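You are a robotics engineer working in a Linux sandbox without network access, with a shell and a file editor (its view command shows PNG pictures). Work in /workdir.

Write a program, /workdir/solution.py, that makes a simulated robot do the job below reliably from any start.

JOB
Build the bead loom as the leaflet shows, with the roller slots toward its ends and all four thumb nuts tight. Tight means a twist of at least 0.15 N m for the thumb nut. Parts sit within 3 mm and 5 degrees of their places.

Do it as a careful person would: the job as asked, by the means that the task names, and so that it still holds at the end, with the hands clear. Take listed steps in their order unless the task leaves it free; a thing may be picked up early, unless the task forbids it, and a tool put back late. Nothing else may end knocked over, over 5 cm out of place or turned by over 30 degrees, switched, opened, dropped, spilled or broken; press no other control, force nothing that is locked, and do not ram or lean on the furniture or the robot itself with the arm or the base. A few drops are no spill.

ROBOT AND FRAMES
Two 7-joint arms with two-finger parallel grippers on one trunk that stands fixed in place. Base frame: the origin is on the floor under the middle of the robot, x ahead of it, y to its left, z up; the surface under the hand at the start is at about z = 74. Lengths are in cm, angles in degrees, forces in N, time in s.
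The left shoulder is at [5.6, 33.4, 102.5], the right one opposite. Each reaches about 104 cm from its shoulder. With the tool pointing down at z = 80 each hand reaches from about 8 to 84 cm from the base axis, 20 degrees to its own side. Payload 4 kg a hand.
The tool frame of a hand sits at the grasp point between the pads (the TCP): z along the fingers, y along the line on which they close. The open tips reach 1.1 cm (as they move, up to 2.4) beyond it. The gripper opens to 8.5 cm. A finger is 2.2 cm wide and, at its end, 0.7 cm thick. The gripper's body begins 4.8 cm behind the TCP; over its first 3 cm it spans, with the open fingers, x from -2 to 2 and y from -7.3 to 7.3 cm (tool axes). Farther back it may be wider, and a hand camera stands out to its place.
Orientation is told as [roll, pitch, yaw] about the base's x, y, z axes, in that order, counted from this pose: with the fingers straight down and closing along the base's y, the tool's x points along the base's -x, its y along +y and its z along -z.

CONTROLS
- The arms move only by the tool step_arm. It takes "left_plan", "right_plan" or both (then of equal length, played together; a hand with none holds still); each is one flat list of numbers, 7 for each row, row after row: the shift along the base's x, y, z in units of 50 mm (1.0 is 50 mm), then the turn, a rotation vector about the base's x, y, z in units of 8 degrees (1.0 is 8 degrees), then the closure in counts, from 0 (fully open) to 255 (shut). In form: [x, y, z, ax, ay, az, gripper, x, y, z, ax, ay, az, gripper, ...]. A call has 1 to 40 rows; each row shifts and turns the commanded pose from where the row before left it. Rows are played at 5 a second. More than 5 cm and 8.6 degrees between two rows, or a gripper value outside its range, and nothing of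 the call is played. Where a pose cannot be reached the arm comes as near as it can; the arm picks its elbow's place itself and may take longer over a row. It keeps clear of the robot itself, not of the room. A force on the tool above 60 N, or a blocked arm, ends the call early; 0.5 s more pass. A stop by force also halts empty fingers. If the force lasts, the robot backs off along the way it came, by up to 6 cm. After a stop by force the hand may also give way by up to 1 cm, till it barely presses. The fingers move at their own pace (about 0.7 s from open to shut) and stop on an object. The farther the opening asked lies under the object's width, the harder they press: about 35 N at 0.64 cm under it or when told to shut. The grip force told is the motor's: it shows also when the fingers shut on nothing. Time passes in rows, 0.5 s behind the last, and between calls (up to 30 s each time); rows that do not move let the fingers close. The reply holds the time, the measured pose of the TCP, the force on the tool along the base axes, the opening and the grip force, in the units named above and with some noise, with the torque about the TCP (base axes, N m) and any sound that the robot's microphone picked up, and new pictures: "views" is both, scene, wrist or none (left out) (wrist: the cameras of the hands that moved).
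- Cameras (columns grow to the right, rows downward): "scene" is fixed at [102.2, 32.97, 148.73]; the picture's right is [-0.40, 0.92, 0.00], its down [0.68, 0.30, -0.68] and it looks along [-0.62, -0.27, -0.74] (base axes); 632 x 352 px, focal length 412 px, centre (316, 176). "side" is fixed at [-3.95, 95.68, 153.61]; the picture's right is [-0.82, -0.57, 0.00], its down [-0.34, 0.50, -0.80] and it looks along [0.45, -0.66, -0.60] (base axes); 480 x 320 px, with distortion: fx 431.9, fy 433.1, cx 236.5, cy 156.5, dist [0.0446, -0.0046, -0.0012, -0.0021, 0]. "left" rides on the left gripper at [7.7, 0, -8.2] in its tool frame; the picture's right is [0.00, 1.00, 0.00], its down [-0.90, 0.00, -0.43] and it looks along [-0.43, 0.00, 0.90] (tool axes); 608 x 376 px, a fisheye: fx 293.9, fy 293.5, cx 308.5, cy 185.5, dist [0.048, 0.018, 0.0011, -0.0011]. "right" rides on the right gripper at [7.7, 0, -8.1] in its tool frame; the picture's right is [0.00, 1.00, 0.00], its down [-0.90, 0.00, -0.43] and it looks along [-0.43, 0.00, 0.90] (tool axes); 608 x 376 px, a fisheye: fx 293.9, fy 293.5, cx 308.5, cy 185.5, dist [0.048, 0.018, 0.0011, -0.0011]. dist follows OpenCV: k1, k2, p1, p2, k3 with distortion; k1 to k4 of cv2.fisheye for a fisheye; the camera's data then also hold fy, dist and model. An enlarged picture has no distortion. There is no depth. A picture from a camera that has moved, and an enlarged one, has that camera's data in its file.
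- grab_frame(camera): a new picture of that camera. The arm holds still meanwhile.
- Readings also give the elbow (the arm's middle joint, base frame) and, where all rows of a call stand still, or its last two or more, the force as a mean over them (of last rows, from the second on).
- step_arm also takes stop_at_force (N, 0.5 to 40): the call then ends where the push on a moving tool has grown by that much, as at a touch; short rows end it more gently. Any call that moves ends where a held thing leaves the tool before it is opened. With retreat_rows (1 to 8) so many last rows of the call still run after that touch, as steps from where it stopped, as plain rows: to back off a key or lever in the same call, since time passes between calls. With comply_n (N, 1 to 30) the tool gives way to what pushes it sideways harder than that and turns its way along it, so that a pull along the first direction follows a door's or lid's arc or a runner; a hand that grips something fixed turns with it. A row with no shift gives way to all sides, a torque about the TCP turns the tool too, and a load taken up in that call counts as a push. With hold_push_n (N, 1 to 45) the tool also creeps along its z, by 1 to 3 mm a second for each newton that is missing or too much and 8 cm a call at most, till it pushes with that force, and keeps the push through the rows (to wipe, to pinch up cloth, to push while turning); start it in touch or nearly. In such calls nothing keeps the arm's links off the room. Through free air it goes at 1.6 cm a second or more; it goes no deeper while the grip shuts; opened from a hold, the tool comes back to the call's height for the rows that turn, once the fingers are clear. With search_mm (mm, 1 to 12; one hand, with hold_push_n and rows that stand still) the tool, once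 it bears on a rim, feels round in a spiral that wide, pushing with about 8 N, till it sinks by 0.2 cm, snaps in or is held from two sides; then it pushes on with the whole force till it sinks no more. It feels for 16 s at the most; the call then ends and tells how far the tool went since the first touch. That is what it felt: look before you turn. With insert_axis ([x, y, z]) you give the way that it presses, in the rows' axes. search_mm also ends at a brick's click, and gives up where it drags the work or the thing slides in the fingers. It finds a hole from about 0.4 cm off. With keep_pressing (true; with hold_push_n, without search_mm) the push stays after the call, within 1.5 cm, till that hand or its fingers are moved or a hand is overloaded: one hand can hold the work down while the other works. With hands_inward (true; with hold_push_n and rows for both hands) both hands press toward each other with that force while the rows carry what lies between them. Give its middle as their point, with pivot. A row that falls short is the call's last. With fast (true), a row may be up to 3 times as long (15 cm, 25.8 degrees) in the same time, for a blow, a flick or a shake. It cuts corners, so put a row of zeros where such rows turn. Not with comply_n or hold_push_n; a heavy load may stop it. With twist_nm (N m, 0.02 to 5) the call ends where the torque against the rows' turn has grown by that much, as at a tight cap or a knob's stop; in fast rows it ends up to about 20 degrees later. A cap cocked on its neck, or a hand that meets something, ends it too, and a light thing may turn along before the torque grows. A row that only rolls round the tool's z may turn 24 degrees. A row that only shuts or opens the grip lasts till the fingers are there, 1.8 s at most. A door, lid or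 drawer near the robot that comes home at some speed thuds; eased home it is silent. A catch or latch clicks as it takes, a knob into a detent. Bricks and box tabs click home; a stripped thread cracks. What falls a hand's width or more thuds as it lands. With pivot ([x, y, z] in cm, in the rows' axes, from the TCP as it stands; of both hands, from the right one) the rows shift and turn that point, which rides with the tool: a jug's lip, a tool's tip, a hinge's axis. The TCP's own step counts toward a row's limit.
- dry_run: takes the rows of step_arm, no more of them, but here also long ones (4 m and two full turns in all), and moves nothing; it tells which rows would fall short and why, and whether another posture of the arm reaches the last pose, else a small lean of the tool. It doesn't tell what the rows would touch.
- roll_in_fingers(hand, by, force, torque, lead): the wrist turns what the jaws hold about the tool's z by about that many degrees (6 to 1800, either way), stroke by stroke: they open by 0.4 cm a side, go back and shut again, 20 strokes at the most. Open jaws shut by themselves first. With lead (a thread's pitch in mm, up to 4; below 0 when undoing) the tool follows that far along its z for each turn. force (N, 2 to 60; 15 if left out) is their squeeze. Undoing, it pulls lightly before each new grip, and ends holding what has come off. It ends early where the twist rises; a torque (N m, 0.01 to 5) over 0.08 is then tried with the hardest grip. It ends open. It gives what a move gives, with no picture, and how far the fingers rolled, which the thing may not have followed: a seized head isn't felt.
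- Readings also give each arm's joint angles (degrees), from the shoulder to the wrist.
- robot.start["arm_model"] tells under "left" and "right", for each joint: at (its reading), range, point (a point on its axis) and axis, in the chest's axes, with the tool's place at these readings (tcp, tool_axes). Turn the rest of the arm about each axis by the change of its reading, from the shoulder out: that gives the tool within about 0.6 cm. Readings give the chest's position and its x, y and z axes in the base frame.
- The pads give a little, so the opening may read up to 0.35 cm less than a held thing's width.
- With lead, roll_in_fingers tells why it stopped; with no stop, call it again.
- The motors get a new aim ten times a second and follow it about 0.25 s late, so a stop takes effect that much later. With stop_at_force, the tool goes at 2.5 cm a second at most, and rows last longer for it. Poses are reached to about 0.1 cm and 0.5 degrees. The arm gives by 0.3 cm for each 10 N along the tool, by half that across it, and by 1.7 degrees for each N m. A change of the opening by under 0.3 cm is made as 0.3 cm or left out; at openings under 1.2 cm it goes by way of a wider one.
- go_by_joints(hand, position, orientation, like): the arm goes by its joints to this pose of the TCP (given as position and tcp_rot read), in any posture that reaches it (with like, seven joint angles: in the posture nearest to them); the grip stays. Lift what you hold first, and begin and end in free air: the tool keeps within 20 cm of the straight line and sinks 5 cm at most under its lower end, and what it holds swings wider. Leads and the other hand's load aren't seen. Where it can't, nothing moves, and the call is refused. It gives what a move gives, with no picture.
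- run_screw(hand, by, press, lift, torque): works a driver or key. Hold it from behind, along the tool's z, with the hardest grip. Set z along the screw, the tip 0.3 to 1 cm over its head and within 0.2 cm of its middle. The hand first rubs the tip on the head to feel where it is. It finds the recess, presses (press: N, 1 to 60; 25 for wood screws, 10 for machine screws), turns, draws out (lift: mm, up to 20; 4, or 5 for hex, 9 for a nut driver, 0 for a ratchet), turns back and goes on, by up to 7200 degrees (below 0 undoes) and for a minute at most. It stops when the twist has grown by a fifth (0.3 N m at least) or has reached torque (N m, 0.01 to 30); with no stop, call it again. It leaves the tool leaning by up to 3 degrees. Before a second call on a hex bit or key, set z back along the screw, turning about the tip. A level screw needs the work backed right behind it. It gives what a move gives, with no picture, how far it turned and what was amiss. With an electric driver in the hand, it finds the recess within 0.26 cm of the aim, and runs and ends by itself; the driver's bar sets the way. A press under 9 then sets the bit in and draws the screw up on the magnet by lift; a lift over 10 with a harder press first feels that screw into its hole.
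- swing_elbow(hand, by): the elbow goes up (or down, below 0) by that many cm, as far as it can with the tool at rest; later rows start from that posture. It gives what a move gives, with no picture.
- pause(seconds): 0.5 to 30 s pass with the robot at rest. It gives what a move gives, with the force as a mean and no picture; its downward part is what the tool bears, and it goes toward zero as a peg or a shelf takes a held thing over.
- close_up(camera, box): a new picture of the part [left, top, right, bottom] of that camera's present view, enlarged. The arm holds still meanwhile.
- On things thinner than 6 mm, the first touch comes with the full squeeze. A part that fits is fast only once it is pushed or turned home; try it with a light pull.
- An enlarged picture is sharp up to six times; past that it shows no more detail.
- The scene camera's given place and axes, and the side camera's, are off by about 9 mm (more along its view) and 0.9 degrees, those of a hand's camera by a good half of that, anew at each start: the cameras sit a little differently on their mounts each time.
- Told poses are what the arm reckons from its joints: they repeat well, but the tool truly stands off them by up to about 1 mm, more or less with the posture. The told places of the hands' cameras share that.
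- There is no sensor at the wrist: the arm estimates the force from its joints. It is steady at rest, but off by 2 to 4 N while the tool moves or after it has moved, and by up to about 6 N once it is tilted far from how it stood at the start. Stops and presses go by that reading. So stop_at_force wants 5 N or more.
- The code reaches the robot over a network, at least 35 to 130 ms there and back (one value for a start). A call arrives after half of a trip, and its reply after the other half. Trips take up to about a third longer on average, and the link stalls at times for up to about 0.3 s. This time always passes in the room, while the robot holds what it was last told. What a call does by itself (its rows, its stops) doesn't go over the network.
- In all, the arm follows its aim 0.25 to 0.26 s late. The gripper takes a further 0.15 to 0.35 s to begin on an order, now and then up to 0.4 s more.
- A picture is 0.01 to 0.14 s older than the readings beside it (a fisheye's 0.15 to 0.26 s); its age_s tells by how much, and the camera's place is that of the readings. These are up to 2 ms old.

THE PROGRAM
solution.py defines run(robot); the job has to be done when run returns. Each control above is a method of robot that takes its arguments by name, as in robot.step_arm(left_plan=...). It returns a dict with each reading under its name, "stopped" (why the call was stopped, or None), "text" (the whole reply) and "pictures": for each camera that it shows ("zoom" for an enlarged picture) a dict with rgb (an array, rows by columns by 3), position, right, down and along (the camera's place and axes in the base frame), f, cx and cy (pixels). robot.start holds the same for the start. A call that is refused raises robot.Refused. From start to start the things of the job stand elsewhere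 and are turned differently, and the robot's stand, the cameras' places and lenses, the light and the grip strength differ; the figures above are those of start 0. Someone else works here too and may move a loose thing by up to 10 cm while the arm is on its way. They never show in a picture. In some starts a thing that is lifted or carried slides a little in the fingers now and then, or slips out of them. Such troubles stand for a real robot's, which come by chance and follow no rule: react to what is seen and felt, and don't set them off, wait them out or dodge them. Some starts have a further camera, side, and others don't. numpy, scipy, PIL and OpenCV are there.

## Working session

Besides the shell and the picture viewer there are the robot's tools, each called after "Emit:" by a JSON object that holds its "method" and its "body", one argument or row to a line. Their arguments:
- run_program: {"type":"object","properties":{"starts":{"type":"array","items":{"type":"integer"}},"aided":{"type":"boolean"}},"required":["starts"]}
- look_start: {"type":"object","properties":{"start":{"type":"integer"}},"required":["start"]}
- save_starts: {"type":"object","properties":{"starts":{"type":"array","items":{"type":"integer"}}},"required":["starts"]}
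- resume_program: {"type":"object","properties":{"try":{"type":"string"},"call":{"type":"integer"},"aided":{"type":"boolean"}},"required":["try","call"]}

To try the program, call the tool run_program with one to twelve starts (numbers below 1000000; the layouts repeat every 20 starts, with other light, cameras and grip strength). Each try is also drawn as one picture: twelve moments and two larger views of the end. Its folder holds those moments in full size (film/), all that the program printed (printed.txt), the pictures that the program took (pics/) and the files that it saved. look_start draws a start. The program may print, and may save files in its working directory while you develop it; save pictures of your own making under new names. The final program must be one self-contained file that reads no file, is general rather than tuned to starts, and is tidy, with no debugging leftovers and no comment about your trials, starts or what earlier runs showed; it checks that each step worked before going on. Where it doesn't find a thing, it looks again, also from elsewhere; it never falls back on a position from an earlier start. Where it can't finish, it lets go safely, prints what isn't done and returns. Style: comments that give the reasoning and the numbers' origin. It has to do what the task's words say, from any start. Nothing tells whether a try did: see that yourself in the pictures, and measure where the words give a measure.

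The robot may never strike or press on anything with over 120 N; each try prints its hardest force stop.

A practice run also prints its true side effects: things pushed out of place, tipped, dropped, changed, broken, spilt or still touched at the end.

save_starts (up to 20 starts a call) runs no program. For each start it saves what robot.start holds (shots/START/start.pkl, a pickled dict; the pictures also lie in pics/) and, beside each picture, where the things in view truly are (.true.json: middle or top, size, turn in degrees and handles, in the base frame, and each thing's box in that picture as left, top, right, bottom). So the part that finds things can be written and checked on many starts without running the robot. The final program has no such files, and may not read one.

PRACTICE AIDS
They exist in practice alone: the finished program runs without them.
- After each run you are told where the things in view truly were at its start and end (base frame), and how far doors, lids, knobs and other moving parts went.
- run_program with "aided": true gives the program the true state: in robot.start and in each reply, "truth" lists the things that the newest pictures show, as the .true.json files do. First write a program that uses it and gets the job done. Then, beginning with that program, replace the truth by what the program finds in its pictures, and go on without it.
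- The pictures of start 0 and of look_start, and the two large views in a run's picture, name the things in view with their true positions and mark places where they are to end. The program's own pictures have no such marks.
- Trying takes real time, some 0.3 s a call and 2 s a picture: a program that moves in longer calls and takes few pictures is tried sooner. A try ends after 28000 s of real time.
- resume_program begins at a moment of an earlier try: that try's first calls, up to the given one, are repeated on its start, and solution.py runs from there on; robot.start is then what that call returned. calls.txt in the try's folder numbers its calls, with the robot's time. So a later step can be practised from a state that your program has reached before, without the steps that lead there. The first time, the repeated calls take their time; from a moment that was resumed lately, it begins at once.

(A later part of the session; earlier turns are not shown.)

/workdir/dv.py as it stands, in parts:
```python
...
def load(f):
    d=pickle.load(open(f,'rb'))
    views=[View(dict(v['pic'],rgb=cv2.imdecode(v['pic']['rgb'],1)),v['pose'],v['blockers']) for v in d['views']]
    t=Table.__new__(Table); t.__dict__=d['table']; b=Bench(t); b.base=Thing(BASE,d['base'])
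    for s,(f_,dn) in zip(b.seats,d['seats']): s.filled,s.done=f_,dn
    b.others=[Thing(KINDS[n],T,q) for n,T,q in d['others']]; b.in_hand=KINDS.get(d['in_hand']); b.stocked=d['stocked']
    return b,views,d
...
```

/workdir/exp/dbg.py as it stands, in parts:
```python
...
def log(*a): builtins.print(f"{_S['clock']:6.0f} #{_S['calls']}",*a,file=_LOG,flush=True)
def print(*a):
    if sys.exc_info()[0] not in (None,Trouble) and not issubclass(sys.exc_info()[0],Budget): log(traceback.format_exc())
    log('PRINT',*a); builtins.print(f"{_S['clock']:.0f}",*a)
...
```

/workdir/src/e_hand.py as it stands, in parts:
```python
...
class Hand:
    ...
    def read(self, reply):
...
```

View /workdir/tmp/m.png

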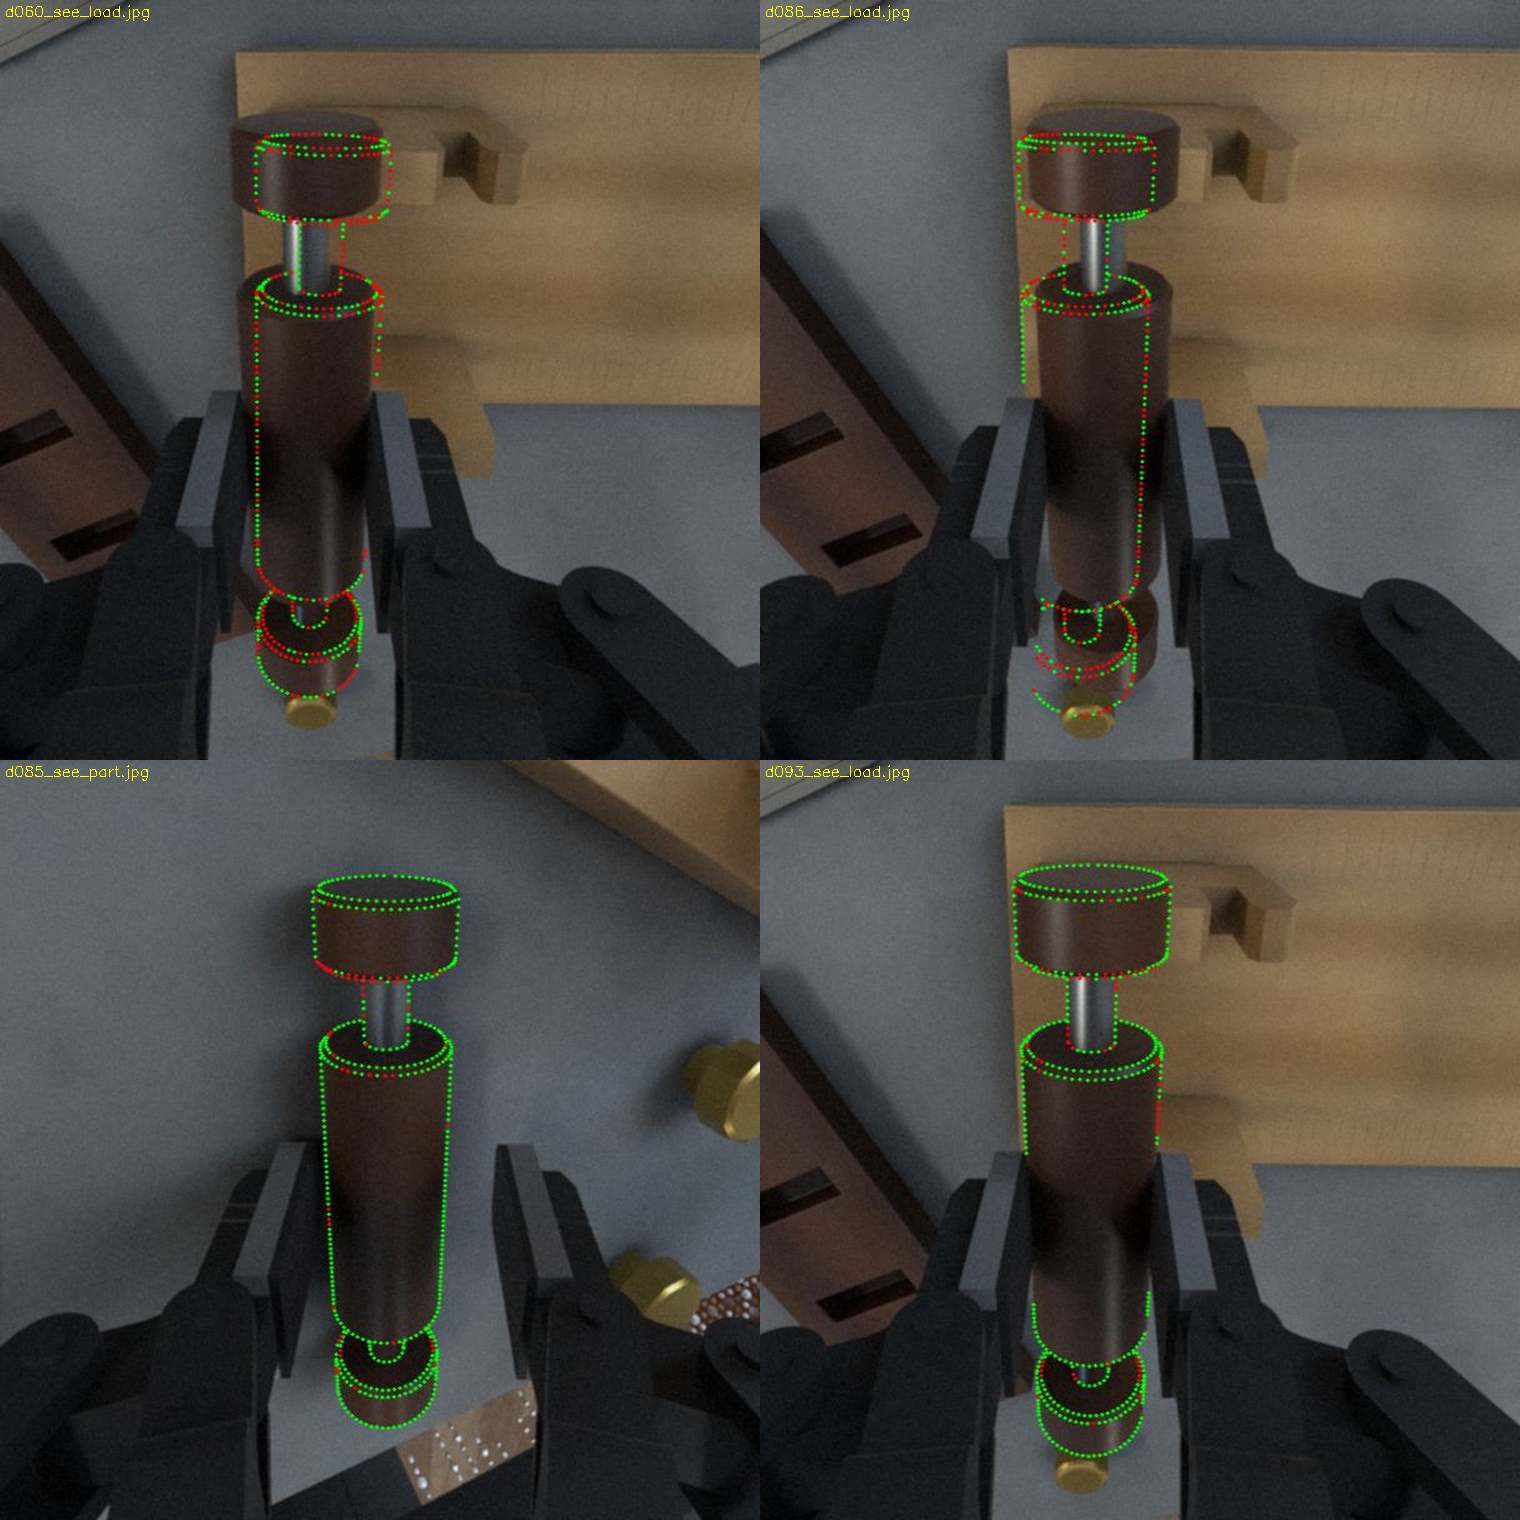

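```bash
cd /workdir && grep -n "" runs/030_start74/log.txt | grep -v "see_loom\|see_seated\|  seated\|turned\|TWIST" | awk -F: '$1>130' | cut -c1-215 | head -150
```

```text
132:   440 #212 finish comb@[9.2 0. ] left
137:   447 #216 take right comb [ 41.54 -31.77  74.59]>[ 50.32 -12.45  82.1 ] cost 0.9 lean 5/5 wind 201/39 open 3.2 
138:   454 #219    see_part [-0.01 -0.01 -0.06  1.95 -0.32  0.05] sh 0.97 n 266 d064 
139:   454 #219       part [ 41.56 -31.74  74.53] tilt 0.3
140:   460 #222    see_part [ 0.02 -0.01  0.    0.45 -0.19 -0.04] sh 0.97 n 291 d065 
141:   460 #222       part [ 41.55 -31.72  74.53] tilt 0.3
142:   464 #225 insert right comb [ 41.55 -31.72  74.53]>[ 50.32 -12.45  82.1 ] cost 0.9 lean 5/5 wind 207/39 open 3.2 comb@[-9.2  0. ]
143:   472 #228    see_load [ 0.   -0.01 -0.02 -0.04  0.17 -0.02] sh 0.99 n 212 d066 
145:   476 #231    see_load [ 0.   -0.   -0.01 -0.05  0.06  0.01] sh 0.98 n 214 d068 
147:   485 #235 finish comb@[-9.2  0. ] right
152:   485 #238 take right thumb nut [34.23 22.74 75.35]>[54.22  5.92 83.8 ] cost 0.4 lean 2/0 wind 41/79 open 3.8 
153:   495 #241    see_part [ 0.18  0.09  0.24  0.63 -2.2  29.28] sh 0.99 n 366 d072 
154:   495 #241       part [34.37 22.81 75.58] tilt 0.1
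155:   501 #244    see_part [-0.03 -0.01 -0.01  0.   -0.03  0.93] sh 0.98 n 389 d073 
156:   501 #244       part [34.35 22.79 75.57] tilt 0.1
157:   505 #247 insert right thumb nut [34.35 22.79 75.57]>[54.22  5.92 83.8 ] cost 0.4 lean 0/0 wind 12/79 open 3.8 thumb nut@[ 9.2 -4. ]
158:   509 #249     step_arm {} ['heard: thud', 'stopped in row 8 (right hand): the held thing left the tool'] [46.12, 12.89, 88.96] [2.5, 0.2, -0.2] 0.0
159:   511 #250 PRINT Trouble: a thumb nut slipped out of the fingers.
160:   511 #250 look_round [46.11 12.88 88.95]
161:   526 #257 take_stock 24s base [50.26 -3.29 74.05  0.    0.   90.47] table [ 29. -60.] [89. 59.] 74.05 missing []
162:   526 #257     new thumb nut [40.35 21.44 74.55] yaw 16 up [ 0.01  0.01 -1.  ] ?
163:   526 #257       TRUE thumb nut [40.4, 21.5, 75.0] -130.0 [2.7, 2.7, 2.0]
164:   526 #257       TRUE thumb nut [32.3, -26.3, 75.0] 33.0 [2.7, 2.7, 2.0]
165:   526 #257       TRUE thumb nut [35.8, -11.7, 75.0] 96.0 [2.7, 2.7, 2.0]
166:   526 #257       TRUE thumb nut [63.9, 3.9, 75.0] 179.0 [2.7, 2.7, 2.0]
167:   547 #263 inspect thumb nut [40.35 21.44 74.55] yaw 16 up [ 0.01  0.01 -1.  ] ?
168:   547 #263     is 7s thumb nut [40.37 21.43 74.67] yaw 6 up [ 0.  0. -1.] sh 0.90 d076
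169:   547 #265 take left thumb nut [ 35.74 -11.83  75.54]>[ 46.33 -12.53  83.8 ] cost 0.8 lean 0/0 wind 295/269 open 3.8 
170:   557 #268    see_part [ -0.02   0.09  -0.     0.1   -0.25 -27.41] sh 0.99 n 357 d077 
171:   557 #268       part [ 35.68 -11.75  75.54] tilt 0.1
172:   563 #271    see_part [ 0.06 -0.    0.01 -0.03 -0.03 -0.16] sh 0.99 n 378 d078 
173:   563 #271       part [ 35.74 -11.76  75.55] tilt 0.1
174:   568 #274 insert left thumb nut [ 35.74 -11.76  75.55]>[ 46.33 -12.53  83.8 ] cost 0.8 lean 0/0 wind 268/269 open 3.8 thumb nut@[-9.2  4. ]
175:   571 #277    see_load [-0.06 -0.03  0.03  0.13  0.17  0.03] sh 0.92 n 133 d079 
177:   575 #280    see_load [ 0.03  0.02  0.03  0.23 -0.14  0.02] sh 0.97 n 126 d081 
179:   579 #282     step_arm {'stop_at_force': 6} ['stopped in row 6 (left hand): FORCE'] [46.43, -12.47, 86.43] [-0.9, -0.6, 0.6] 2.6
180:   579 #282 start_nut left 
181:   587 #284 finish thumb nut@[-9.2  4. ] left
182:   587 #284 tighten left thumb nut@[-9.2  4. ]
187:   592 #287 turn_nut left  
193:   608 #295 turn_nut left  
199:   624 #303 turn_nut left  
205:   640 #311 turn_nut left  
211:   656 #319 turn_nut left  
217:   673 #327 turn_nut left  
223:   689 #335 turn_nut left  
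229:   704 #343 turn_nut left  
235:   721 #351 turn_nut left  
242:   737 #359 turn_nut left  
249:   763 #372 take right thumb nut [63.79  3.85 75.47]>[ 54.32 -12.46  83.8 ] cost 1.0 lean 1/0 wind 162/63 open 3.8 
250:   769 #375    see_part [  0.08   0.07   0.08   0.56   0.15 -17.28] sh 0.98 n 366 d105 
251:   769 #375       part [63.87  3.91 75.55] tilt 0.1
252:   775 #378    see_part [ 0.02 -0.    0.02  0.03 -0.13 -0.08] sh 0.97 n 388 d106 
253:   775 #378       part [63.89  3.91 75.57] tilt 0.1
254:   780 #381 insert right thumb nut [63.89  3.91 75.57]>[ 54.32 -12.46  83.8 ] cost 1.0 lean 0/0 wind 179/63 open 3.8 thumb nut@[-9.2 -4. ]
255:   781 #382     step_arm {} ['stopped in row 5 (right hand): the held thing left the tool'] [63.86, 3.86, 88.16] [1.5, 2.2, -0.5] 0.0
256:   783 #383 PRINT Trouble: a thumb nut slipped out of the fingers.
257:   783 #383 look_round [63.86  3.86 88.14]
258:   799 #390 take_stock 69s base [50.28 -3.3  74.05  0.    0.   90.36] table [ 29. -60.] [89. 59.] 74.05 missing []
259:   799 #390     new thumb nut [70.34 -2.85 80.21] yaw 120 up [-0.92 -0.38  0.1 ] ?
260:   799 #390       TRUE thumb nut [40.4, 21.5, 75.0] -130.0 [2.7, 2.7, 2.0]
261:   799 #390       TRUE thumb nut [32.3, -26.3, 75.0] 33.0 [2.7, 2.7, 2.0]
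262:   799 #390       TRUE thumb nut [46.4, -12.4, 84.1] 74.0 [2.7, 2.7, 2.0]
263:   799 #390       TRUE thumb nut [64.9, -24.1, 75.4] 86.0 [2.7, 2.7, 2.0]
264:   848 #397 inspect thumb nut [70.34 -2.85 80.21] yaw 120 up [-0.92 -0.38  0.1 ] ?
265:   848 #397 PRINT Trouble: what looked like a thumb nut is none.
266:   848 #397 look_round [70.34 -2.85 80.21]
267:   883 #403 take_stock 91s base [50.28 -3.3  74.05  0.    0.   90.36] table [ 29. -60.] [89. 59.] 74.05 missing []
268:   883 #403     new thumb nut [71.   -2.85 81.76] yaw -168 up [-0.98 -0.02  0.21] ?
269:   883 #403       TRUE thumb nut [40.4, 21.5, 75.0] -130.0 [2.7, 2.7, 2.0]
270:   883 #403       TRUE thumb nut [32.3, -26.3, 75.0] 33.0 [2.7, 2.7, 2.0]
271:   883 #403       TRUE thumb nut [46.4, -12.4, 84.1] 74.0 [2.7, 2.7, 2.0]
272:   883 #403       TRUE thumb nut [64.9, -24.1, 75.4] 86.0 [2.7, 2.7, 2.0]
273:   927 #409 inspect thumb nut [71.   -2.85 81.76] yaw -168 up [-0.98 -0.02  0.21] ?
274:   927 #409 PRINT Trouble: what looked like a thumb nut is none.
275:   927 #409 look_round [71.   -2.85 81.76]
276:   965 #415 take_stock 69s base [50.28 -3.3  74.05  0.    0.   90.36] table [ 29. -60.] [89. 59.] 74.05 missing ['thumb nut']
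277:   965 #415       TRUE thumb nut [40.4, 21.5, 75.0] -130.0 [2.7, 2.7, 2.0]
278:   965 #415       TRUE thumb nut [32.3, -26.3, 75.0] 33.0 [2.7, 2.7, 2.0]
279:   965 #415       TRUE thumb nut [46.4, -12.4, 84.1] 74.0 [2.7, 2.7, 2.0]
280:   965 #415       TRUE thumb nut [64.9, -24.1, 75.4] 86.0 [2.7, 2.7, 2.0]
281:   965 #415 survey
282:  1033 #432 take_stock 63s base [50.25 -3.27 74.05  0.    0.   90.6 ] table [ 29. -60.] [89. 59.] 74.05 missing []
283:  1033 #432     new thumb nut [ 64.51 -24.13  75.34] yaw 25 up [-1. -0. -0.] ?
284:  1033 #432       TRUE thumb nut [40.4, 21.5, 75.0] -130.0 [2.7, 2.7, 2.0]
285:  1033 #432       TRUE thumb nut [32.3, -26.3, 75.0] 33.0 [2.7, 2.7, 2.0]
286:  1033 #432       TRUE thumb nut [46.4, -12.4, 84.1] 74.0 [2.7, 2.7, 2.0]
287:  1033 #432       TRUE thumb nut [64.9, -24.1, 75.4] 86.0 [2.7, 2.7, 2.0]
288:  1080 #439 inspect thumb nut [ 64.51 -24.13  75.34] yaw 25 up [-1. -0. -0.] ?
289:  1080 #439     is 11s thumb nut [ 64.52 -24.1   75.56] yaw 85 up [-0.98 -0.19 -0.01] sh 0.88 d109
290:  1080 #441 take right thumb nut [ 32.31 -26.32  75.48]>[37.    0.   74.05] cost 1.4 lean 14/15 wind 193/222 open 3.8 
291:  1091 #444    see_part [  0.04   0.05   0.06   0.56   0.94 -24.86] sh 0.97 n 388 d110 
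292:  1091 #444       part [ 32.36 -26.27  75.54] tilt 0.1
293:  1097 #447    see_part [ 0.   -0.02 -0.03 -0.01 -0.09 -0.18] sh 0.97 n 394 d111 
294:  1097 #447       part [ 32.35 -26.29  75.5 ] tilt 0.1
295:  1102 #450 set_down right thumb nut [ 32.35 -26.29  75.5 ]>[37.    0.   74.05] cost 1.4 lean 15/15 wind 202/222 open 3.8
296:  1110 #454    see_load [ 0.03  0.01  0.01  0.4   0.24 -0.01] sh 0.94 n 169 d112 
297:  1115 #456     step_arm {'stop_at_force': 7} ['stopped in row 16 (right hand): FORCE'] [37.31, -0.0, 76.72] [1.0, -2.2, 1.8] 2.6
298:  1136 #466 inspect thumb nut [37.    0.   75.45] yaw 0 up [0. 0. 1.] ?
299:  1136 #466     is 40s thumb nut [36.94  0.04 75.49] yaw 120 up [ 0.01 -0.    1.  ] sh 0.79 d115
300:  1163 #469 take right thumb nut [36.94  0.04 75.49]>[ 54.34 -12.43  83.8 ] cost 0.2 lean 0/0 wind 146/63 open 3.8 
301:  1169 #472    see_part [ -0.07  -0.07   0.08  -0.01   0.64 -28.6 ] sh 0.99 n 363 d116 
302:  1169 #472       part [37.02  0.03 75.57] tilt 0.2
303:  1174 #475    see_part [ 0.04 -0.   -0.04 -0.18 -0.25 28.63] sh 0.97 n 393 d117 
304:  1174 #475       part [37.02  0.06 75.52] tilt 0.2
305:  1180 #478 insert right thumb nut [37.02  0.06 75.52]>[ 54.34 -12.43  83.8 ] cost 0.2 lean 0/0 wind 147/63 open 3.8 thumb nut@[-9.2 -4. ]
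306:  1184 #481    see_load [-0.09  0.05  0.02 -0.1   0.64 -0.02] sh 0.95 n 128 d118 
308:  1188 #484    see_load [ 0.   -0.01  0.   -0.26  0.08 -0.01] sh 0.93 n 125 d120 
310:  1192 #486     step_arm {'stop_at_force': 6} ['stopped in row 6 (right hand): FORCE'] [54.29, -12.39, 86.39] [2.3, -1.2, 0.5] 2.6
311:  1192 #486 start_nut right 
312:  1201 #488 finish thumb nut@[-9.2 -4. ] right
313:  1201 #488 tighten right thumb nut@[-9.2 -4. ]
318:  1206 #491 turn_nut right  
324:  1222 #499 turn_nut right  
330:  1237 #507 turn_nut right  
336:  1252 #515 turn_nut right  
342:  1268 #523 turn_nut right  
348:  1284 #531 turn_nut right  
354:  1299 #539 turn_nut right  
360:  1315 #547 turn_nut right  
366:  1330 #555 turn_nut right  
373:  1344 #563 turn_nut right  
380:  1361 #575 take right thumb nut [40.37 21.43 74.67]>[36.3   1.21 75.35] cost 10.4 lean 45/45 wind 320/160 open 3.8 
381:  1374 #578    see_part [ 0.    0.02 -0.06  0.34  0.1   0.39] sh 0.93 n 462 d144 
382:  1374 #578       part [40.37 21.42 74.73] tilt 179.8
383:  1379 #581    see_part [ 0.04 -0.    0.02 -0.19 -0.03  0.56] sh 0.98 n 358 d145 
384:  1379 #581       part [40.41 21.42 74.71] tilt 179.9
385:  1384 #584 set_down right thumb nut [40.41 21.42 74.71]>[36.3   1.21 75.35] cost 10.4 lean 45/45 wind 320/160 open 3.8
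386:  1395 #588    see_load [ 0.09  0.    0.14 -0.04 -0.12  0.03] sh 0.98 n 184 d146 
387:  1400 #590     step_arm {'stop_at_force': 7} ['stopped in row 15 (right hand): FORCE'] [36.07, 1.69, 76.53] [3.4, 0.0, 0.6] 2.6
388:  1420 #600 inspect thumb nut [37.    0.   75.35] yaw -60 up [-1.  0.  0.] ?
389:  1420 #600     is 19s thumb nut [37.01 -0.01 75.42] yaw 30 up [-0.89  0.47 -0.  ] sh 0.77 d149
390:  1444 #602     dry_run {} ['right hand would fall short: row 6, 7, 8, 9, 10, 11 (row 6: joint 7 at its end (1 is at the shoulder); short by 3.5 cm and 23.0 degrees; another posture of the arm reache'] None None
391:  1444 #602 PRINT Trouble: the right arm has no posture for the grip that was meant.
392:  1444 #604 take right thumb nut [ 64.52 -24.1   75.56]>[37.    9.   74.05] cost 12.8 lean 46/45 wind 205/331 open 3.8 
393:  1453 #607    see_part [ 0.18  0.08  0.11  0.43 -0.23 -2.15] sh 1.00 n 308 d150 
394:  1453 #607       part [ 64.4  -24.12  75.37] tilt 90.0
395:  1458 #610    see_part [-0.02 -0.02 -0.02 -0.07  0.02 -0.13] sh 0.98 n 262 d151 
396:  1458 #610       part [ 64.43 -24.11  75.4 ] tilt 90.0
397:  1463 #613 set_down right thumb nut [ 64.43 -24.11  75.4 ]>[37.    9.   74.05] cost 12.8 lean 47/45 wind 209/331 open 3.8
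398:  1477 #616     step_arm {'stop_at_force': 10} ['stopped in row 8 (right hand): the held thing left the tool'] [35.39, 9.59, 83.21] [1.4, 0.4, 0.8] 0.0
399:  1478 #617 PRINT Trouble: a thumb nut slipped out of the fingers.
400:  1478 #617 look_round [35.37  9.59 83.22]
401:  1500 #625 take_stock 21s base [50.26 -3.29 74.05  0.    0.   90.28] table [ 29. -60.] [89. 59.] 74.05 missing []
402:  1500 #625     new thumb nut [36.92  8.76 75.72] yaw 168 up [-0.26  0.09  0.96] ?
403:  1500 #625       TRUE thumb nut [36.9, 0.4, 75.3] 30.0 [2.7, 2.7, 2.0]
404:  1500 #625       TRUE thumb nut [54.4, -12.4, 84.1] 73.0 [2.7, 2.7, 2.0]
405:  1500 #625       TRUE thumb nut [46.4, -12.4, 84.1] 74.0 [2.7, 2.7, 2.0]
406:  1500 #625       TRUE thumb nut [36.9, 8.8, 75.0] -45.0 [2.7, 2.7, 2.0]
407:  1536 #631 inspect thumb nut [36.92  8.76 75.72] yaw 168 up [-0.26  0.09  0.96] ?
```

```bash
cd /workdir && sed -n '407,440p' runs/030_start74/log.txt | cut -c1-330; awk '($1>=628 && $1<=646)' runs/030_start74/joints.txt
```

```text
  1536 #631 inspect thumb nut [36.92  8.76 75.72] yaw 168 up [-0.26  0.09  0.96] ?
  1536 #631     is 1s thumb nut [36.85  8.78 75.45] yaw 179 up [0.   0.01 1.  ] sh 0.89 d154
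  1543 #634 take right thumb nut [36.85  8.78 75.45]>[54.22  5.93 83.8 ] cost 0.4 lean 0/0 wind 35/79 open 3.8 
  1550 #637    see_part [-0.06 -0.05  0.1  -0.43  0.08  1.04] sh 0.98 n 360 d155 
  1550 #637       part [36.91  8.82 75.55] tilt 0.1
  1555 #640    see_part [ 0.01 -0.01 -0.03 -0.07  0.03 29.67] sh 0.99 n 390 d156 
  1555 #640       part [36.9   8.82 75.52] tilt 0.1
  1560 #643 insert right thumb nut [36.9   8.82 75.52]>[54.22  5.93 83.8 ] cost 0.4 lean 0/0 wind 4/79 open 3.8 thumb nut@[ 9.2 -4. ]
  1565 #645     step_arm {} ['heard: thud', 'stopped in row 11 (right hand): the held thing left the tool'] [42.04, 7.92, 88.56] [1.9, 1.8, 0.5] 0.0
  1566 #646 PRINT Trouble: a thumb nut slipped out of the fingers.
  1566 #646 look_round [42.04  7.91 88.61]
  1570 #647     step_arm {} ['right hand out of reach, approached as far as the arm can: row 16 (row 16: joint 6, 7 at its end (1 is at the shoulder); short by 1.3 cm and 4.0 degrees)'] [41.99, -28.24, 98.47] [1.1, -1.4, 0.3] 3.2
  1570 #647 PRINT Trouble: the right hand fell short.
  1570 #647 look_round [ 41.99 -28.24  98.47]
  1572 #648     step_arm {} ['right hand out of reach, approached as far as the arm can: row 1 (row 1: joint 6, 7 at its end (1 is at the shoulder); short by 0.0 cm and 3.0 degrees)'] [41.95, -28.16, 98.45] [1.8, -1.8, 0.6] 8.53
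  1572 #648 PRINT Trouble: the right hand fell short.
  1572 #648 look_round [ 41.95 -28.16  98.45]
  1573 #649     step_arm {} ['right hand out of reach, approached as far as the arm can: row 2 (row 2: joint 6, 7 at its end (1 is at the shoulder); short by 0.3 cm and 6.0 degrees)'] [41.79, -28.04, 98.36] [1.7, -1.8, 1.0] 8.53
  1573 #649 PRINT Trouble: the right hand fell short.
  1573 #649 look_round [ 41.79 -28.04  98.36]
  1574 #650     step_arm {} ['right hand out of reach, approached as far as the arm can: row 2 (row 2: joint 6, 7 at its end (1 is at the shoulder); short by 0.4 cm and 4.0 degrees)'] [41.63, -27.71, 98.12] [3.2, -0.1, 1.4] 8.53
  1574 #650 PRINT Trouble: the right hand fell short.
  1574 #650 look_round [ 41.63 -27.71  98.12]
  1575 #651     step_arm {} ['right hand out of reach, approached as far as the arm can: row 1 (row 1: joint 6, 7 at its end (1 is at the shoulder); short by 0.0 cm and 3.0 degrees)'] [41.53, -27.66, 98.14] [2.3, -0.1, 0.9] 8.53
  1575 #651 PRINT Trouble: the right hand fell short.
  1575 #651 look_round [ 41.53 -27.66  98.14]
  1576 #652     step_arm {} ['right hand out of reach, approached as far as the arm can: row 1 (row 1: joint 6, 7 at its end (1 is at the shoulder); short by 0.0 cm and 3.0 degrees)'] [41.45, -27.59, 98.04] [1.3, -0.9, 1.2] 8.53
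  1576 #652 PRINT Trouble: the right hand fell short.
  1576 #652 look_round [ 41.45 -27.59  98.04]
  1577 #653     step_arm {} ['right hand out of reach, approached as far as the arm can: row 2 (row 2: joint 6, 7 at its end (1 is at the shoulder); short by 0.2 cm and 5.0 degrees)'] [41.31, -27.43, 97.92] [2.4, -1.3, 0.9] 8.53
  1577 #653 PRINT Trouble: the right hand fell short.
  1577 #653 look_round [ 41.31 -27.43  97.92]
  1578 #654     step_arm {} ['right hand out of reach, approached as far as the arm can: row 2 (row 2: joint 6, 7 at its end (1 is at the shoulder); short by 0.6 cm and 5.0 degrees)'] [41.11, -27.14, 97.85] [2.9, 0.4, 0.4] 8.53
  1578 #654 PRINT Trouble: the right hand fell short.
628 left [37, 9, 90] [0, 12, 76] [41, 20, 16, 114, -23, 47, 93] [17, 24, 142]
630 left [37, 9, 90] [0, 12, 171] [80, 19, 47, 120, -15, 36, -16] [9, 19, 142]
632 left [42, 45, 103] [0, 0, 45] [17, 13, 44, 98, -9, 73, 164] [16, 31, 143]
635 right [37, 9, 88] [0, 0, 29] [32, 44, -40, 84, -150, -63, -48] [31, -18, 133]
636 right [37, 9, 84] [0, 0, 29] [32, 47, -38, 86, -148, -58, -50] [32, -17, 131]
638 right [37, 9, 84] [0, 0, 30] [32, 47, -38, 87, -147, -57, -50] [32, -17, 131]
639 right [37, 9, 77] [0, 0, 30] [34, 53, -34, 90, -143, -49, -53] [34, -15, 128]
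641 right [37, 9, 77] [0, 0, 60] [30, 56, -42, 90, -136, -52, -28] [36, -16, 127]
642 right [37, 9, 77] [0, 0, 60] [30, 56, -42, 90, -136, -52, -28] [36, -16, 127]
643 right [37, 9, 79] [0, 0, 60] [29, 54, -43, 89, -138, -55, -27] [36, -17, 128]
644 right [37, 9, 88] [0, 0, 60] [27, 47, -48, 84, -143, -66, -22] [33, -20, 132]
645 right [42, 8, 89] [0, 0, 140] [19, 57, -65, 77, -129, -77, 56] [39, -23, 126]
646 right [42, 8, 89] [0, 0, 140] [19, 57, -65, 77, -129, -77, 56] [39, -23, 126]
```

View /workdir/runs/030_start74/film.png

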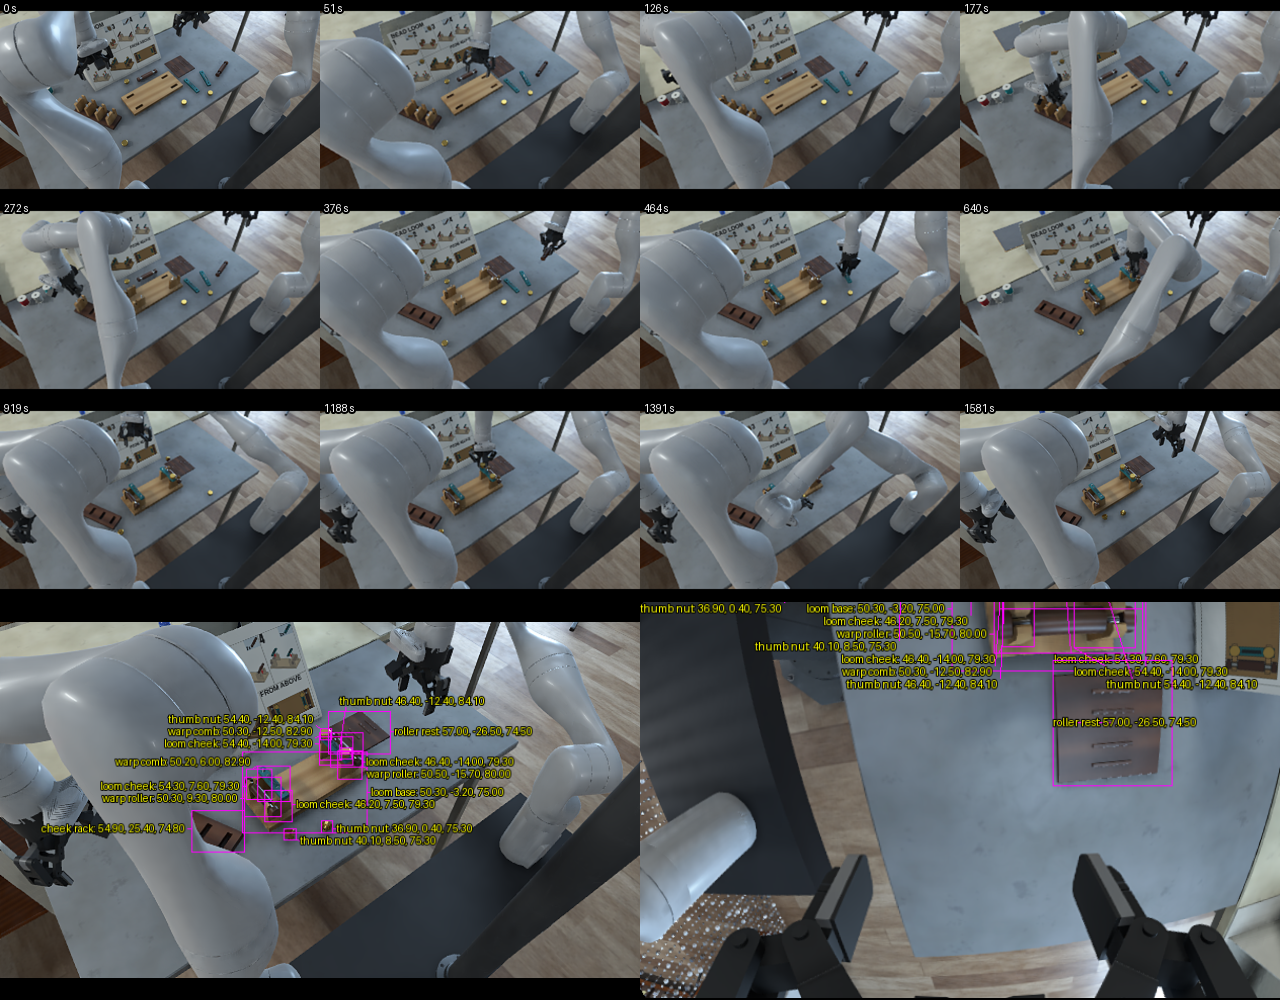

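```bash
cd /workdir && awk '($1>=572 && $1<=626) && $2=="right"' runs/030_start74/joints.txt; echo; grep -H "out of reach\|fell short\|met something" runs/02[3-9]*/log.txt runs/030*/log.txt | grep -v start74 | cut -c1-330 | head -30
```

```text
573 right [54, -12, 92] [0, 0, -29] [-8, 50, -64, 79, 45, 78, 94] [38, -38, 130]
576 right [34, 21, 89] [0, 45, -174] [75, 45, -13, 89, 68, 59, -122] [14, -4, 132]
577 right [34, 21, 81] [0, 45, -174] [76, 53, -11, 91, 74, 55, -131] [15, -1, 128]
579 right [39, 21, 83] [0, 45, -174] [71, 52, -11, 88, 73, 53, -125] [17, -2, 129]
580 right [39, 21, 76] [0, 45, -174] [72, 59, -8, 88, 79, 50, -134] [18, 1, 124]
582 right [39, 21, 76] [0, 45, -175] [72, 59, -8, 87, 79, 50, -133] [17, 1, 124]
583 right [39, 21, 77] [0, 45, -174] [72, 59, -8, 87, 78, 50, -133] [17, 1, 124]
584 right [39, 21, 79] [0, 45, -175] [72, 56, -9, 88, 77, 51, -130] [17, 0, 126]
585 right [39, 21, 89] [0, 45, -175] [70, 47, -12, 86, 69, 56, -118] [17, -4, 131]
586 right [36, 2, 89] [0, -45, -60] [52, 55, -36, 77, 53, 100, 22] [28, -6, 127]
587 right [36, 2, 81] [0, -45, -60] [53, 62, -33, 79, 55, 94, 18] [29, -4, 123]
589 right [36, 2, 81] [0, -45, -60] [53, 62, -33, 79, 54, 93, 18] [29, -4, 123]
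590 right [36, 2, 77] [0, -45, -60] [54, 67, -32, 78, 56, 90, 15] [29, -2, 120]
591 right [36, 2, 77] [0, -45, -60] [53, 66, -32, 78, 56, 90, 15] [29, -2, 120]
592 right [36, 2, 83] [0, -45, -60] [53, 60, -33, 79, 54, 94, 19] [28, -4, 124]
593 right [36, 2, 88] [0, -45, -60] [53, 55, -34, 78, 52, 98, 22] [27, -6, 127]
594 right [42, -45, 103] [0, 0, -45] [-61, 19, -56, 96, 16, 74, 136] [12, -45, 142]
605 right [59, -25, 88] [16, -44, -14] [34, 31, 33, 132, 27, -30, 130] [25, -21, 138]
606 right [59, -25, 82] [16, -44, -14] [33, 45, 33, 134, 22, -44, 132] [31, -17, 132]
608 right [64, -24, 84] [18, -43, -16] [29, 41, 29, 124, 28, -33, 126] [31, -20, 134]
609 right [64, -24, 77] [19, -44, -17] [29, 54, 30, 124, 22, -45, 128] [36, -17, 127]
611 right [64, -24, 77] [19, -44, -17] [29, 54, 30, 124, 22, -45, 128] [36, -17, 127]
612 right [64, -24, 77] [19, -44, -17] [29, 54, 30, 124, 22, -45, 128] [36, -17, 127]
613 right [64, -24, 80] [19, -44, -17] [29, 49, 30, 125, 24, -42, 127] [34, -18, 130]
614 right [64, -24, 90] [19, -44, -17] [28, 32, 28, 123, 35, -24, 122] [26, -23, 138]
615 right [35, 10, 90] [0, 45, 150] [91, 47, 22, 84, -150, -67, 60] [6, -2, 131]
616 right [35, 10, 83] [0, 45, 150] [91, 54, 21, 86, -150, -61, 55] [6, 1, 127]
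617 right [35, 10, 83] [0, 45, 150] [91, 54, 21, 86, -150, -61, 55] [6, 1, 127]
618 right [35, 10, 89] [0, 45, 150] [91, 48, 22, 84, -150, -66, 59] [6, -2, 130]
619 right [42, -45, 103] [0, 0, -45] [-35, 12, -20, 97, -176, -72, -31] [13, -39, 144]

runs/030_start65/log.txt:   441 #186 PRINT Trouble: the right hand fell short.
runs/030_start65/log.txt:  1165 #379 PRINT Trouble: the left hand fell short.
runs/030_start70/log.txt:   364 #189 PRINT Trouble: the right hand fell short.
```

```bash
cd /workdir && python3 - <<'E'
import glob,re,numpy as np,pickle
d=pickle.load(open('shots/0/start.pkl','rb'))
for s in('left','right'): print(s,d['arm_model'][s]['range'])
for f in sorted(glob.glob('runs/0[23]*/joints.txt')):
    J=[]
    for l in open(f):
        m=re.findall(r'\[([^\]]*)\]',l)
        if len(m)==4: J.append((int(l.split()[0]),l.split()[1],*map(int,m[2].split(','))))
    if not J: continue
    Q=np.array([j[2:] for j in J]); 
    bad=[(j[0],j[1]) for j in J if j[7]<8 or abs(j[6])>100]
    t=[(j[0],j[1]) for j in J if abs(j[2])>100]
    if bad or t: print(f.split('/')[1],'wrist',len(bad),bad[:1],'shoulder',len(t),t[:1])
E
```

```text
left [[-175.0, 175.0], [-126.0, 126.0], [-175.0, 175.0], [2.0, 145.0], [-175.0, 175.0], [-117.0, 117.0], [-175.0, 175.0]]
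right [[-175.0, 175.0], [-126.0, 126.0], [-175.0, 175.0], [2.0, 145.0], [-175.0, 175.0], [-117.0, 117.0], [-175.0, 175.0]]
020_start2 wrist 0 [] shoulder 45 [(6, 'left')]
021_start2 wrist 5 [(256, 'left')] shoulder 3 [(6, 'left')]
021_start6 wrist 0 [] shoulder 3 [(6, 'left')]
022_start1 wrist 8 [(386, 'left')] shoulder 0 []
022_start14 wrist 8 [(669, 'right')] shoulder 0 []
022_start18 wrist 5 [(560, 'right')] shoulder 0 []
027_start48 wrist 0 [] shoulder 6 [(467, 'left')]
027_start6 wrist 0 [] shoulder 3 [(6, 'left')]
030_start60 wrist 0 [] shoulder 3 [(6, 'left')]
030_start71 wrist 1 [(624, 'right')] shoulder 0 []
030_start74 wrist 34 [(605, 'right')] shoulder 0 []
```

```bash
cd /workdir && python3 - <<'E'
import glob,re
for f in sorted(glob.glob('runs/0[23]*/log.txt')):
    L=open(f).read().split('\n'); last=None
    for i,l in enumerate(L):
        if re.search(r'#\d+ take (left|right)',l): take=l
        if re.search(r'#\d+ (insert|set_down) ',l): last=l
        if 'slipped out' in l:
            ev=L[i-1].strip(); new=[x for x in L[i:i+8] if '   new ' in x]
            m=re.search(r'(left|right) ([a-z ]+) (\[[^\]]*\])',take)
            print(f.split('/')[1],m[2],m[3],'| t',last.split()[0] if last else None,last.split()[2] if last else '',ev.split()[0],re.findall(r'row \d+',ev),re.findall(r'\[-?\d[^\]]*\]',ev)[:1],'->',re.findall(r'\[[^\]]*\]',new[0]) if new else None)
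E
sed -n '/364 #189/,+3p' runs/030_start70/log.txt | cut -c1-200; grep -B8 "364 #189 PRINT" runs/030_start70/log.txt | cut -c1-220; awk '($1>=183 && $1<=192)' runs/030_start70/joints.txt
```

```text
021_start0 roller [ 54.44 -29.08  75.15] | t 258 insert 316 ['row 5'] ['[54.57, -28.95, 79.18]'] -> ['[ 54.4  -29.05  75.35]', '[ 0.   -0.05  1.  ]']
021_start3 roller [55.73 -1.1  75.13] | t 446 insert 451 ['row 11'] ['[48.08, 13.55, 88.03]'] -> ['[41.27 -0.58 77.23]', '[-0.02 -0.05  1.  ]']
022_start14 cheek [52.41 24.23 78.62] | t 396 insert 397 ['row 5'] ['[52.29, 24.21, 91.68]'] -> ['[41.05 27.47 74.56]', '[-0.01  1.    0.01]']
022_start14 cheek [37.05  0.04 74.66] | t 498 insert 541 [] ['[37.07 -0.06 74.63]'] -> ['[37.01  0.17 74.6 ]', '[ 0.01  1.   -0.  ]']
022_start14 cheek [41.01 27.38 74.68] | t 708 set_down 716 ['row 9'] ['[36.8, 0.36, 80.88]'] -> ['[37.15  0.1  74.69]', '[ 0.  1. -0.]']
022_start14 thumb nut [63.92  3.99 75.35] | t 1368 insert 1371 ['row 6'] ['[57.25, 4.73, 88.75]'] -> ['[67.02 17.57 75.39]', '[-1.   -0.02  0.01]']
024_start13 cheek [51.27 18.43 78.74] | t 346 insert 351 ['row 14'] ['[59.39, -14.57, 91.71]'] -> ['[ 59.45 -13.98  80.16]', '[0.11 0.02 0.99]']
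024_start13 comb [67.51 -9.4  74.63] | t 573 insert 796 ['row 5'] ['[67.51, -9.41, 79.05]'] -> ['[67.49 -9.47 74.71]', '[ 0.   -0.05 -1.  ]']
024_start13 thumb nut [67.2   4.16 75.5 ] | t 1497 insert 1498 ['row 4'] ['[67.1, 4.15, 85.69]'] -> ['[66.99  4.18 75.61]', '[-0.02  0.31  0.95]']
025_start44 cheek [51.63 22.8  78.69] | t 268 insert 273 ['row 13'] ['[64.77, -10.23, 91.78]'] -> ['[62.81 -4.91 80.35]', '[ 0.01 -0.    1.  ]']
027_start44 cheek [68.43 23.8  78.63] | t 224 insert 229 ['row 12'] ['[59.4, -5.58, 91.63]'] -> ['[61.12 -0.69 80.39]', '[0. 0. 1.]']
027_start48 thumb nut [27.08 23.41 75.42] | t 863 insert 867 [] ['[27.09, 23.39, 89.29]'] -> ['[41.65 16.4  86.15]', '[-0.63  0.66  0.41]']
030_start60 roller [ 54.33 -29.14  75.17] | t 296 insert 350 ['row 5'] ['[54.37, -29.11, 79.09]'] -> ['[ 53.37 -29.57  75.21]', '[-0.   -0.06  1.  ]']
030_start62 roller [ 50.02 -31.11  75.12] | t 345 insert 422 ['row 5'] ['[49.97, -31.11, 79.17]'] -> ['[ 51.53 -29.09  75.19]', '[0.01 0.04 1.  ]']
030_start65 roller [44.08  0.94 75.14] | t 544 set_down 684 ['row 5'] ['[44.14, 1.05, 79.1]'] -> ['[43.87  1.46 75.06]', '[0.   0.48 0.88]']
030_start71 thumb nut [ 44.29 -10.93  75.49] | t 439 insert 477 ['row 5'] ['[44.27, -10.88, 79.25]'] -> ['[ 42.14 -12.83  75.42]', '[-1.    0.05  0.01]']
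030_start74 thumb nut [34.23 22.74 75.35] | t 505 insert 509 ['row 8'] ['[46.12, 12.89, 88.96]'] -> ['[40.35 21.44 74.55]', '[ 0.01  0.01 -1.  ]']
030_start74 thumb nut [63.79  3.85 75.47] | t 780 insert 781 ['row 5'] ['[63.86, 3.86, 88.16]'] -> ['[70.34 -2.85 80.21]', '[-0.92 -0.38  0.1 ]']
030_start74 thumb nut [ 64.52 -24.1   75.56] | t 1463 set_down 1477 ['row 8'] ['[35.39, 9.59, 83.21]'] -> ['[36.92  8.76 75.72]', '[-0.26  0.09  0.96]']
030_start74 thumb nut [36.85  8.78 75.45] | t 1560 insert 1565 ['row 11'] ['[42.04, 7.92, 88.56]'] -> None
   364 #189 PRINT Trouble: the right hand fell short.
   364 #189 look_round [38.15 21.26 87.41]
   380 #197 take_stock 4s base [39.39  8.9  74.02  0.    0.   93.95] table [ 19. -52.] [79. 69.] 74.02 missing []
   380 #197       TRUE warp comb [32.9, -18.3, 74.9] -103.0 [2.0, 10.6, 1.8]
   347 #180    see_loom [-0.01 -0.05 -0.06 -0.16  0.04  0.04] sh 0.89 n 438 d051 within 0.95
   351 #183    see_load [ 0.01 -0.    0.01 -0.02 -0.01  0.03] sh 0.87 n 407 d052 
   351 #183    see_loom [-0.03  0.   -0.06 -0.12  0.04  0.03] sh 0.80 n 416 d053 within 0.97
   361 #187 finish roller@[12.4  0. ] right
   361 #187 see_seated right roller@[12.4  0. ]
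   361 #188    see_loom [ 0.01  0.   -0.09 -0.22  0.07 -0.01] sh 0.87 n 699 d054 within 0.99
   361 #188    see_seated [-0.07  0.07  0.01 -0.17 -0.12 -0.25] sh 0.85 n 372 d055 
   361 #188   seated [-0.07  0.07  0.01 -0.17 -0.12 -0.25]
   364 #189 PRINT Trouble: the right hand fell short.
184 right [38, 21, 85] [0, -15, 4] [61, 49, -9, 70, 25, 56, 104] [22, -5, 130]
185 right [38, 21, 82] [0, -15, 4] [61, 52, -9, 72, 26, 52, 103] [22, -4, 129]
186 right [38, 21, 82] [0, -15, 4] [61, 52, -9, 72, 26, 52, 103] [22, -4, 129]
187 right [38, 21, 87] [0, -15, 4] [61, 48, -10, 69, 25, 59, 105] [22, -6, 131]
189 right [38, 21, 87] [0, -15, 4] [60, 48, -10, 69, 25, 60, 105] [22, -6, 131]
190 right [38, 21, 88] [0, -15, 4] [60, 47, -10, 69, 25, 60, 105] [22, -6, 131]
191 right [42, -45, 103] [0, 0, -45] [-9, 11, 12, 98, -2, 72, 156] [14, -35, 144]
192 left [36, 21, 98] [0, 12, 25] [-10, 16, -32, 104, 0, 70, 134] [17, 36, 143]
```

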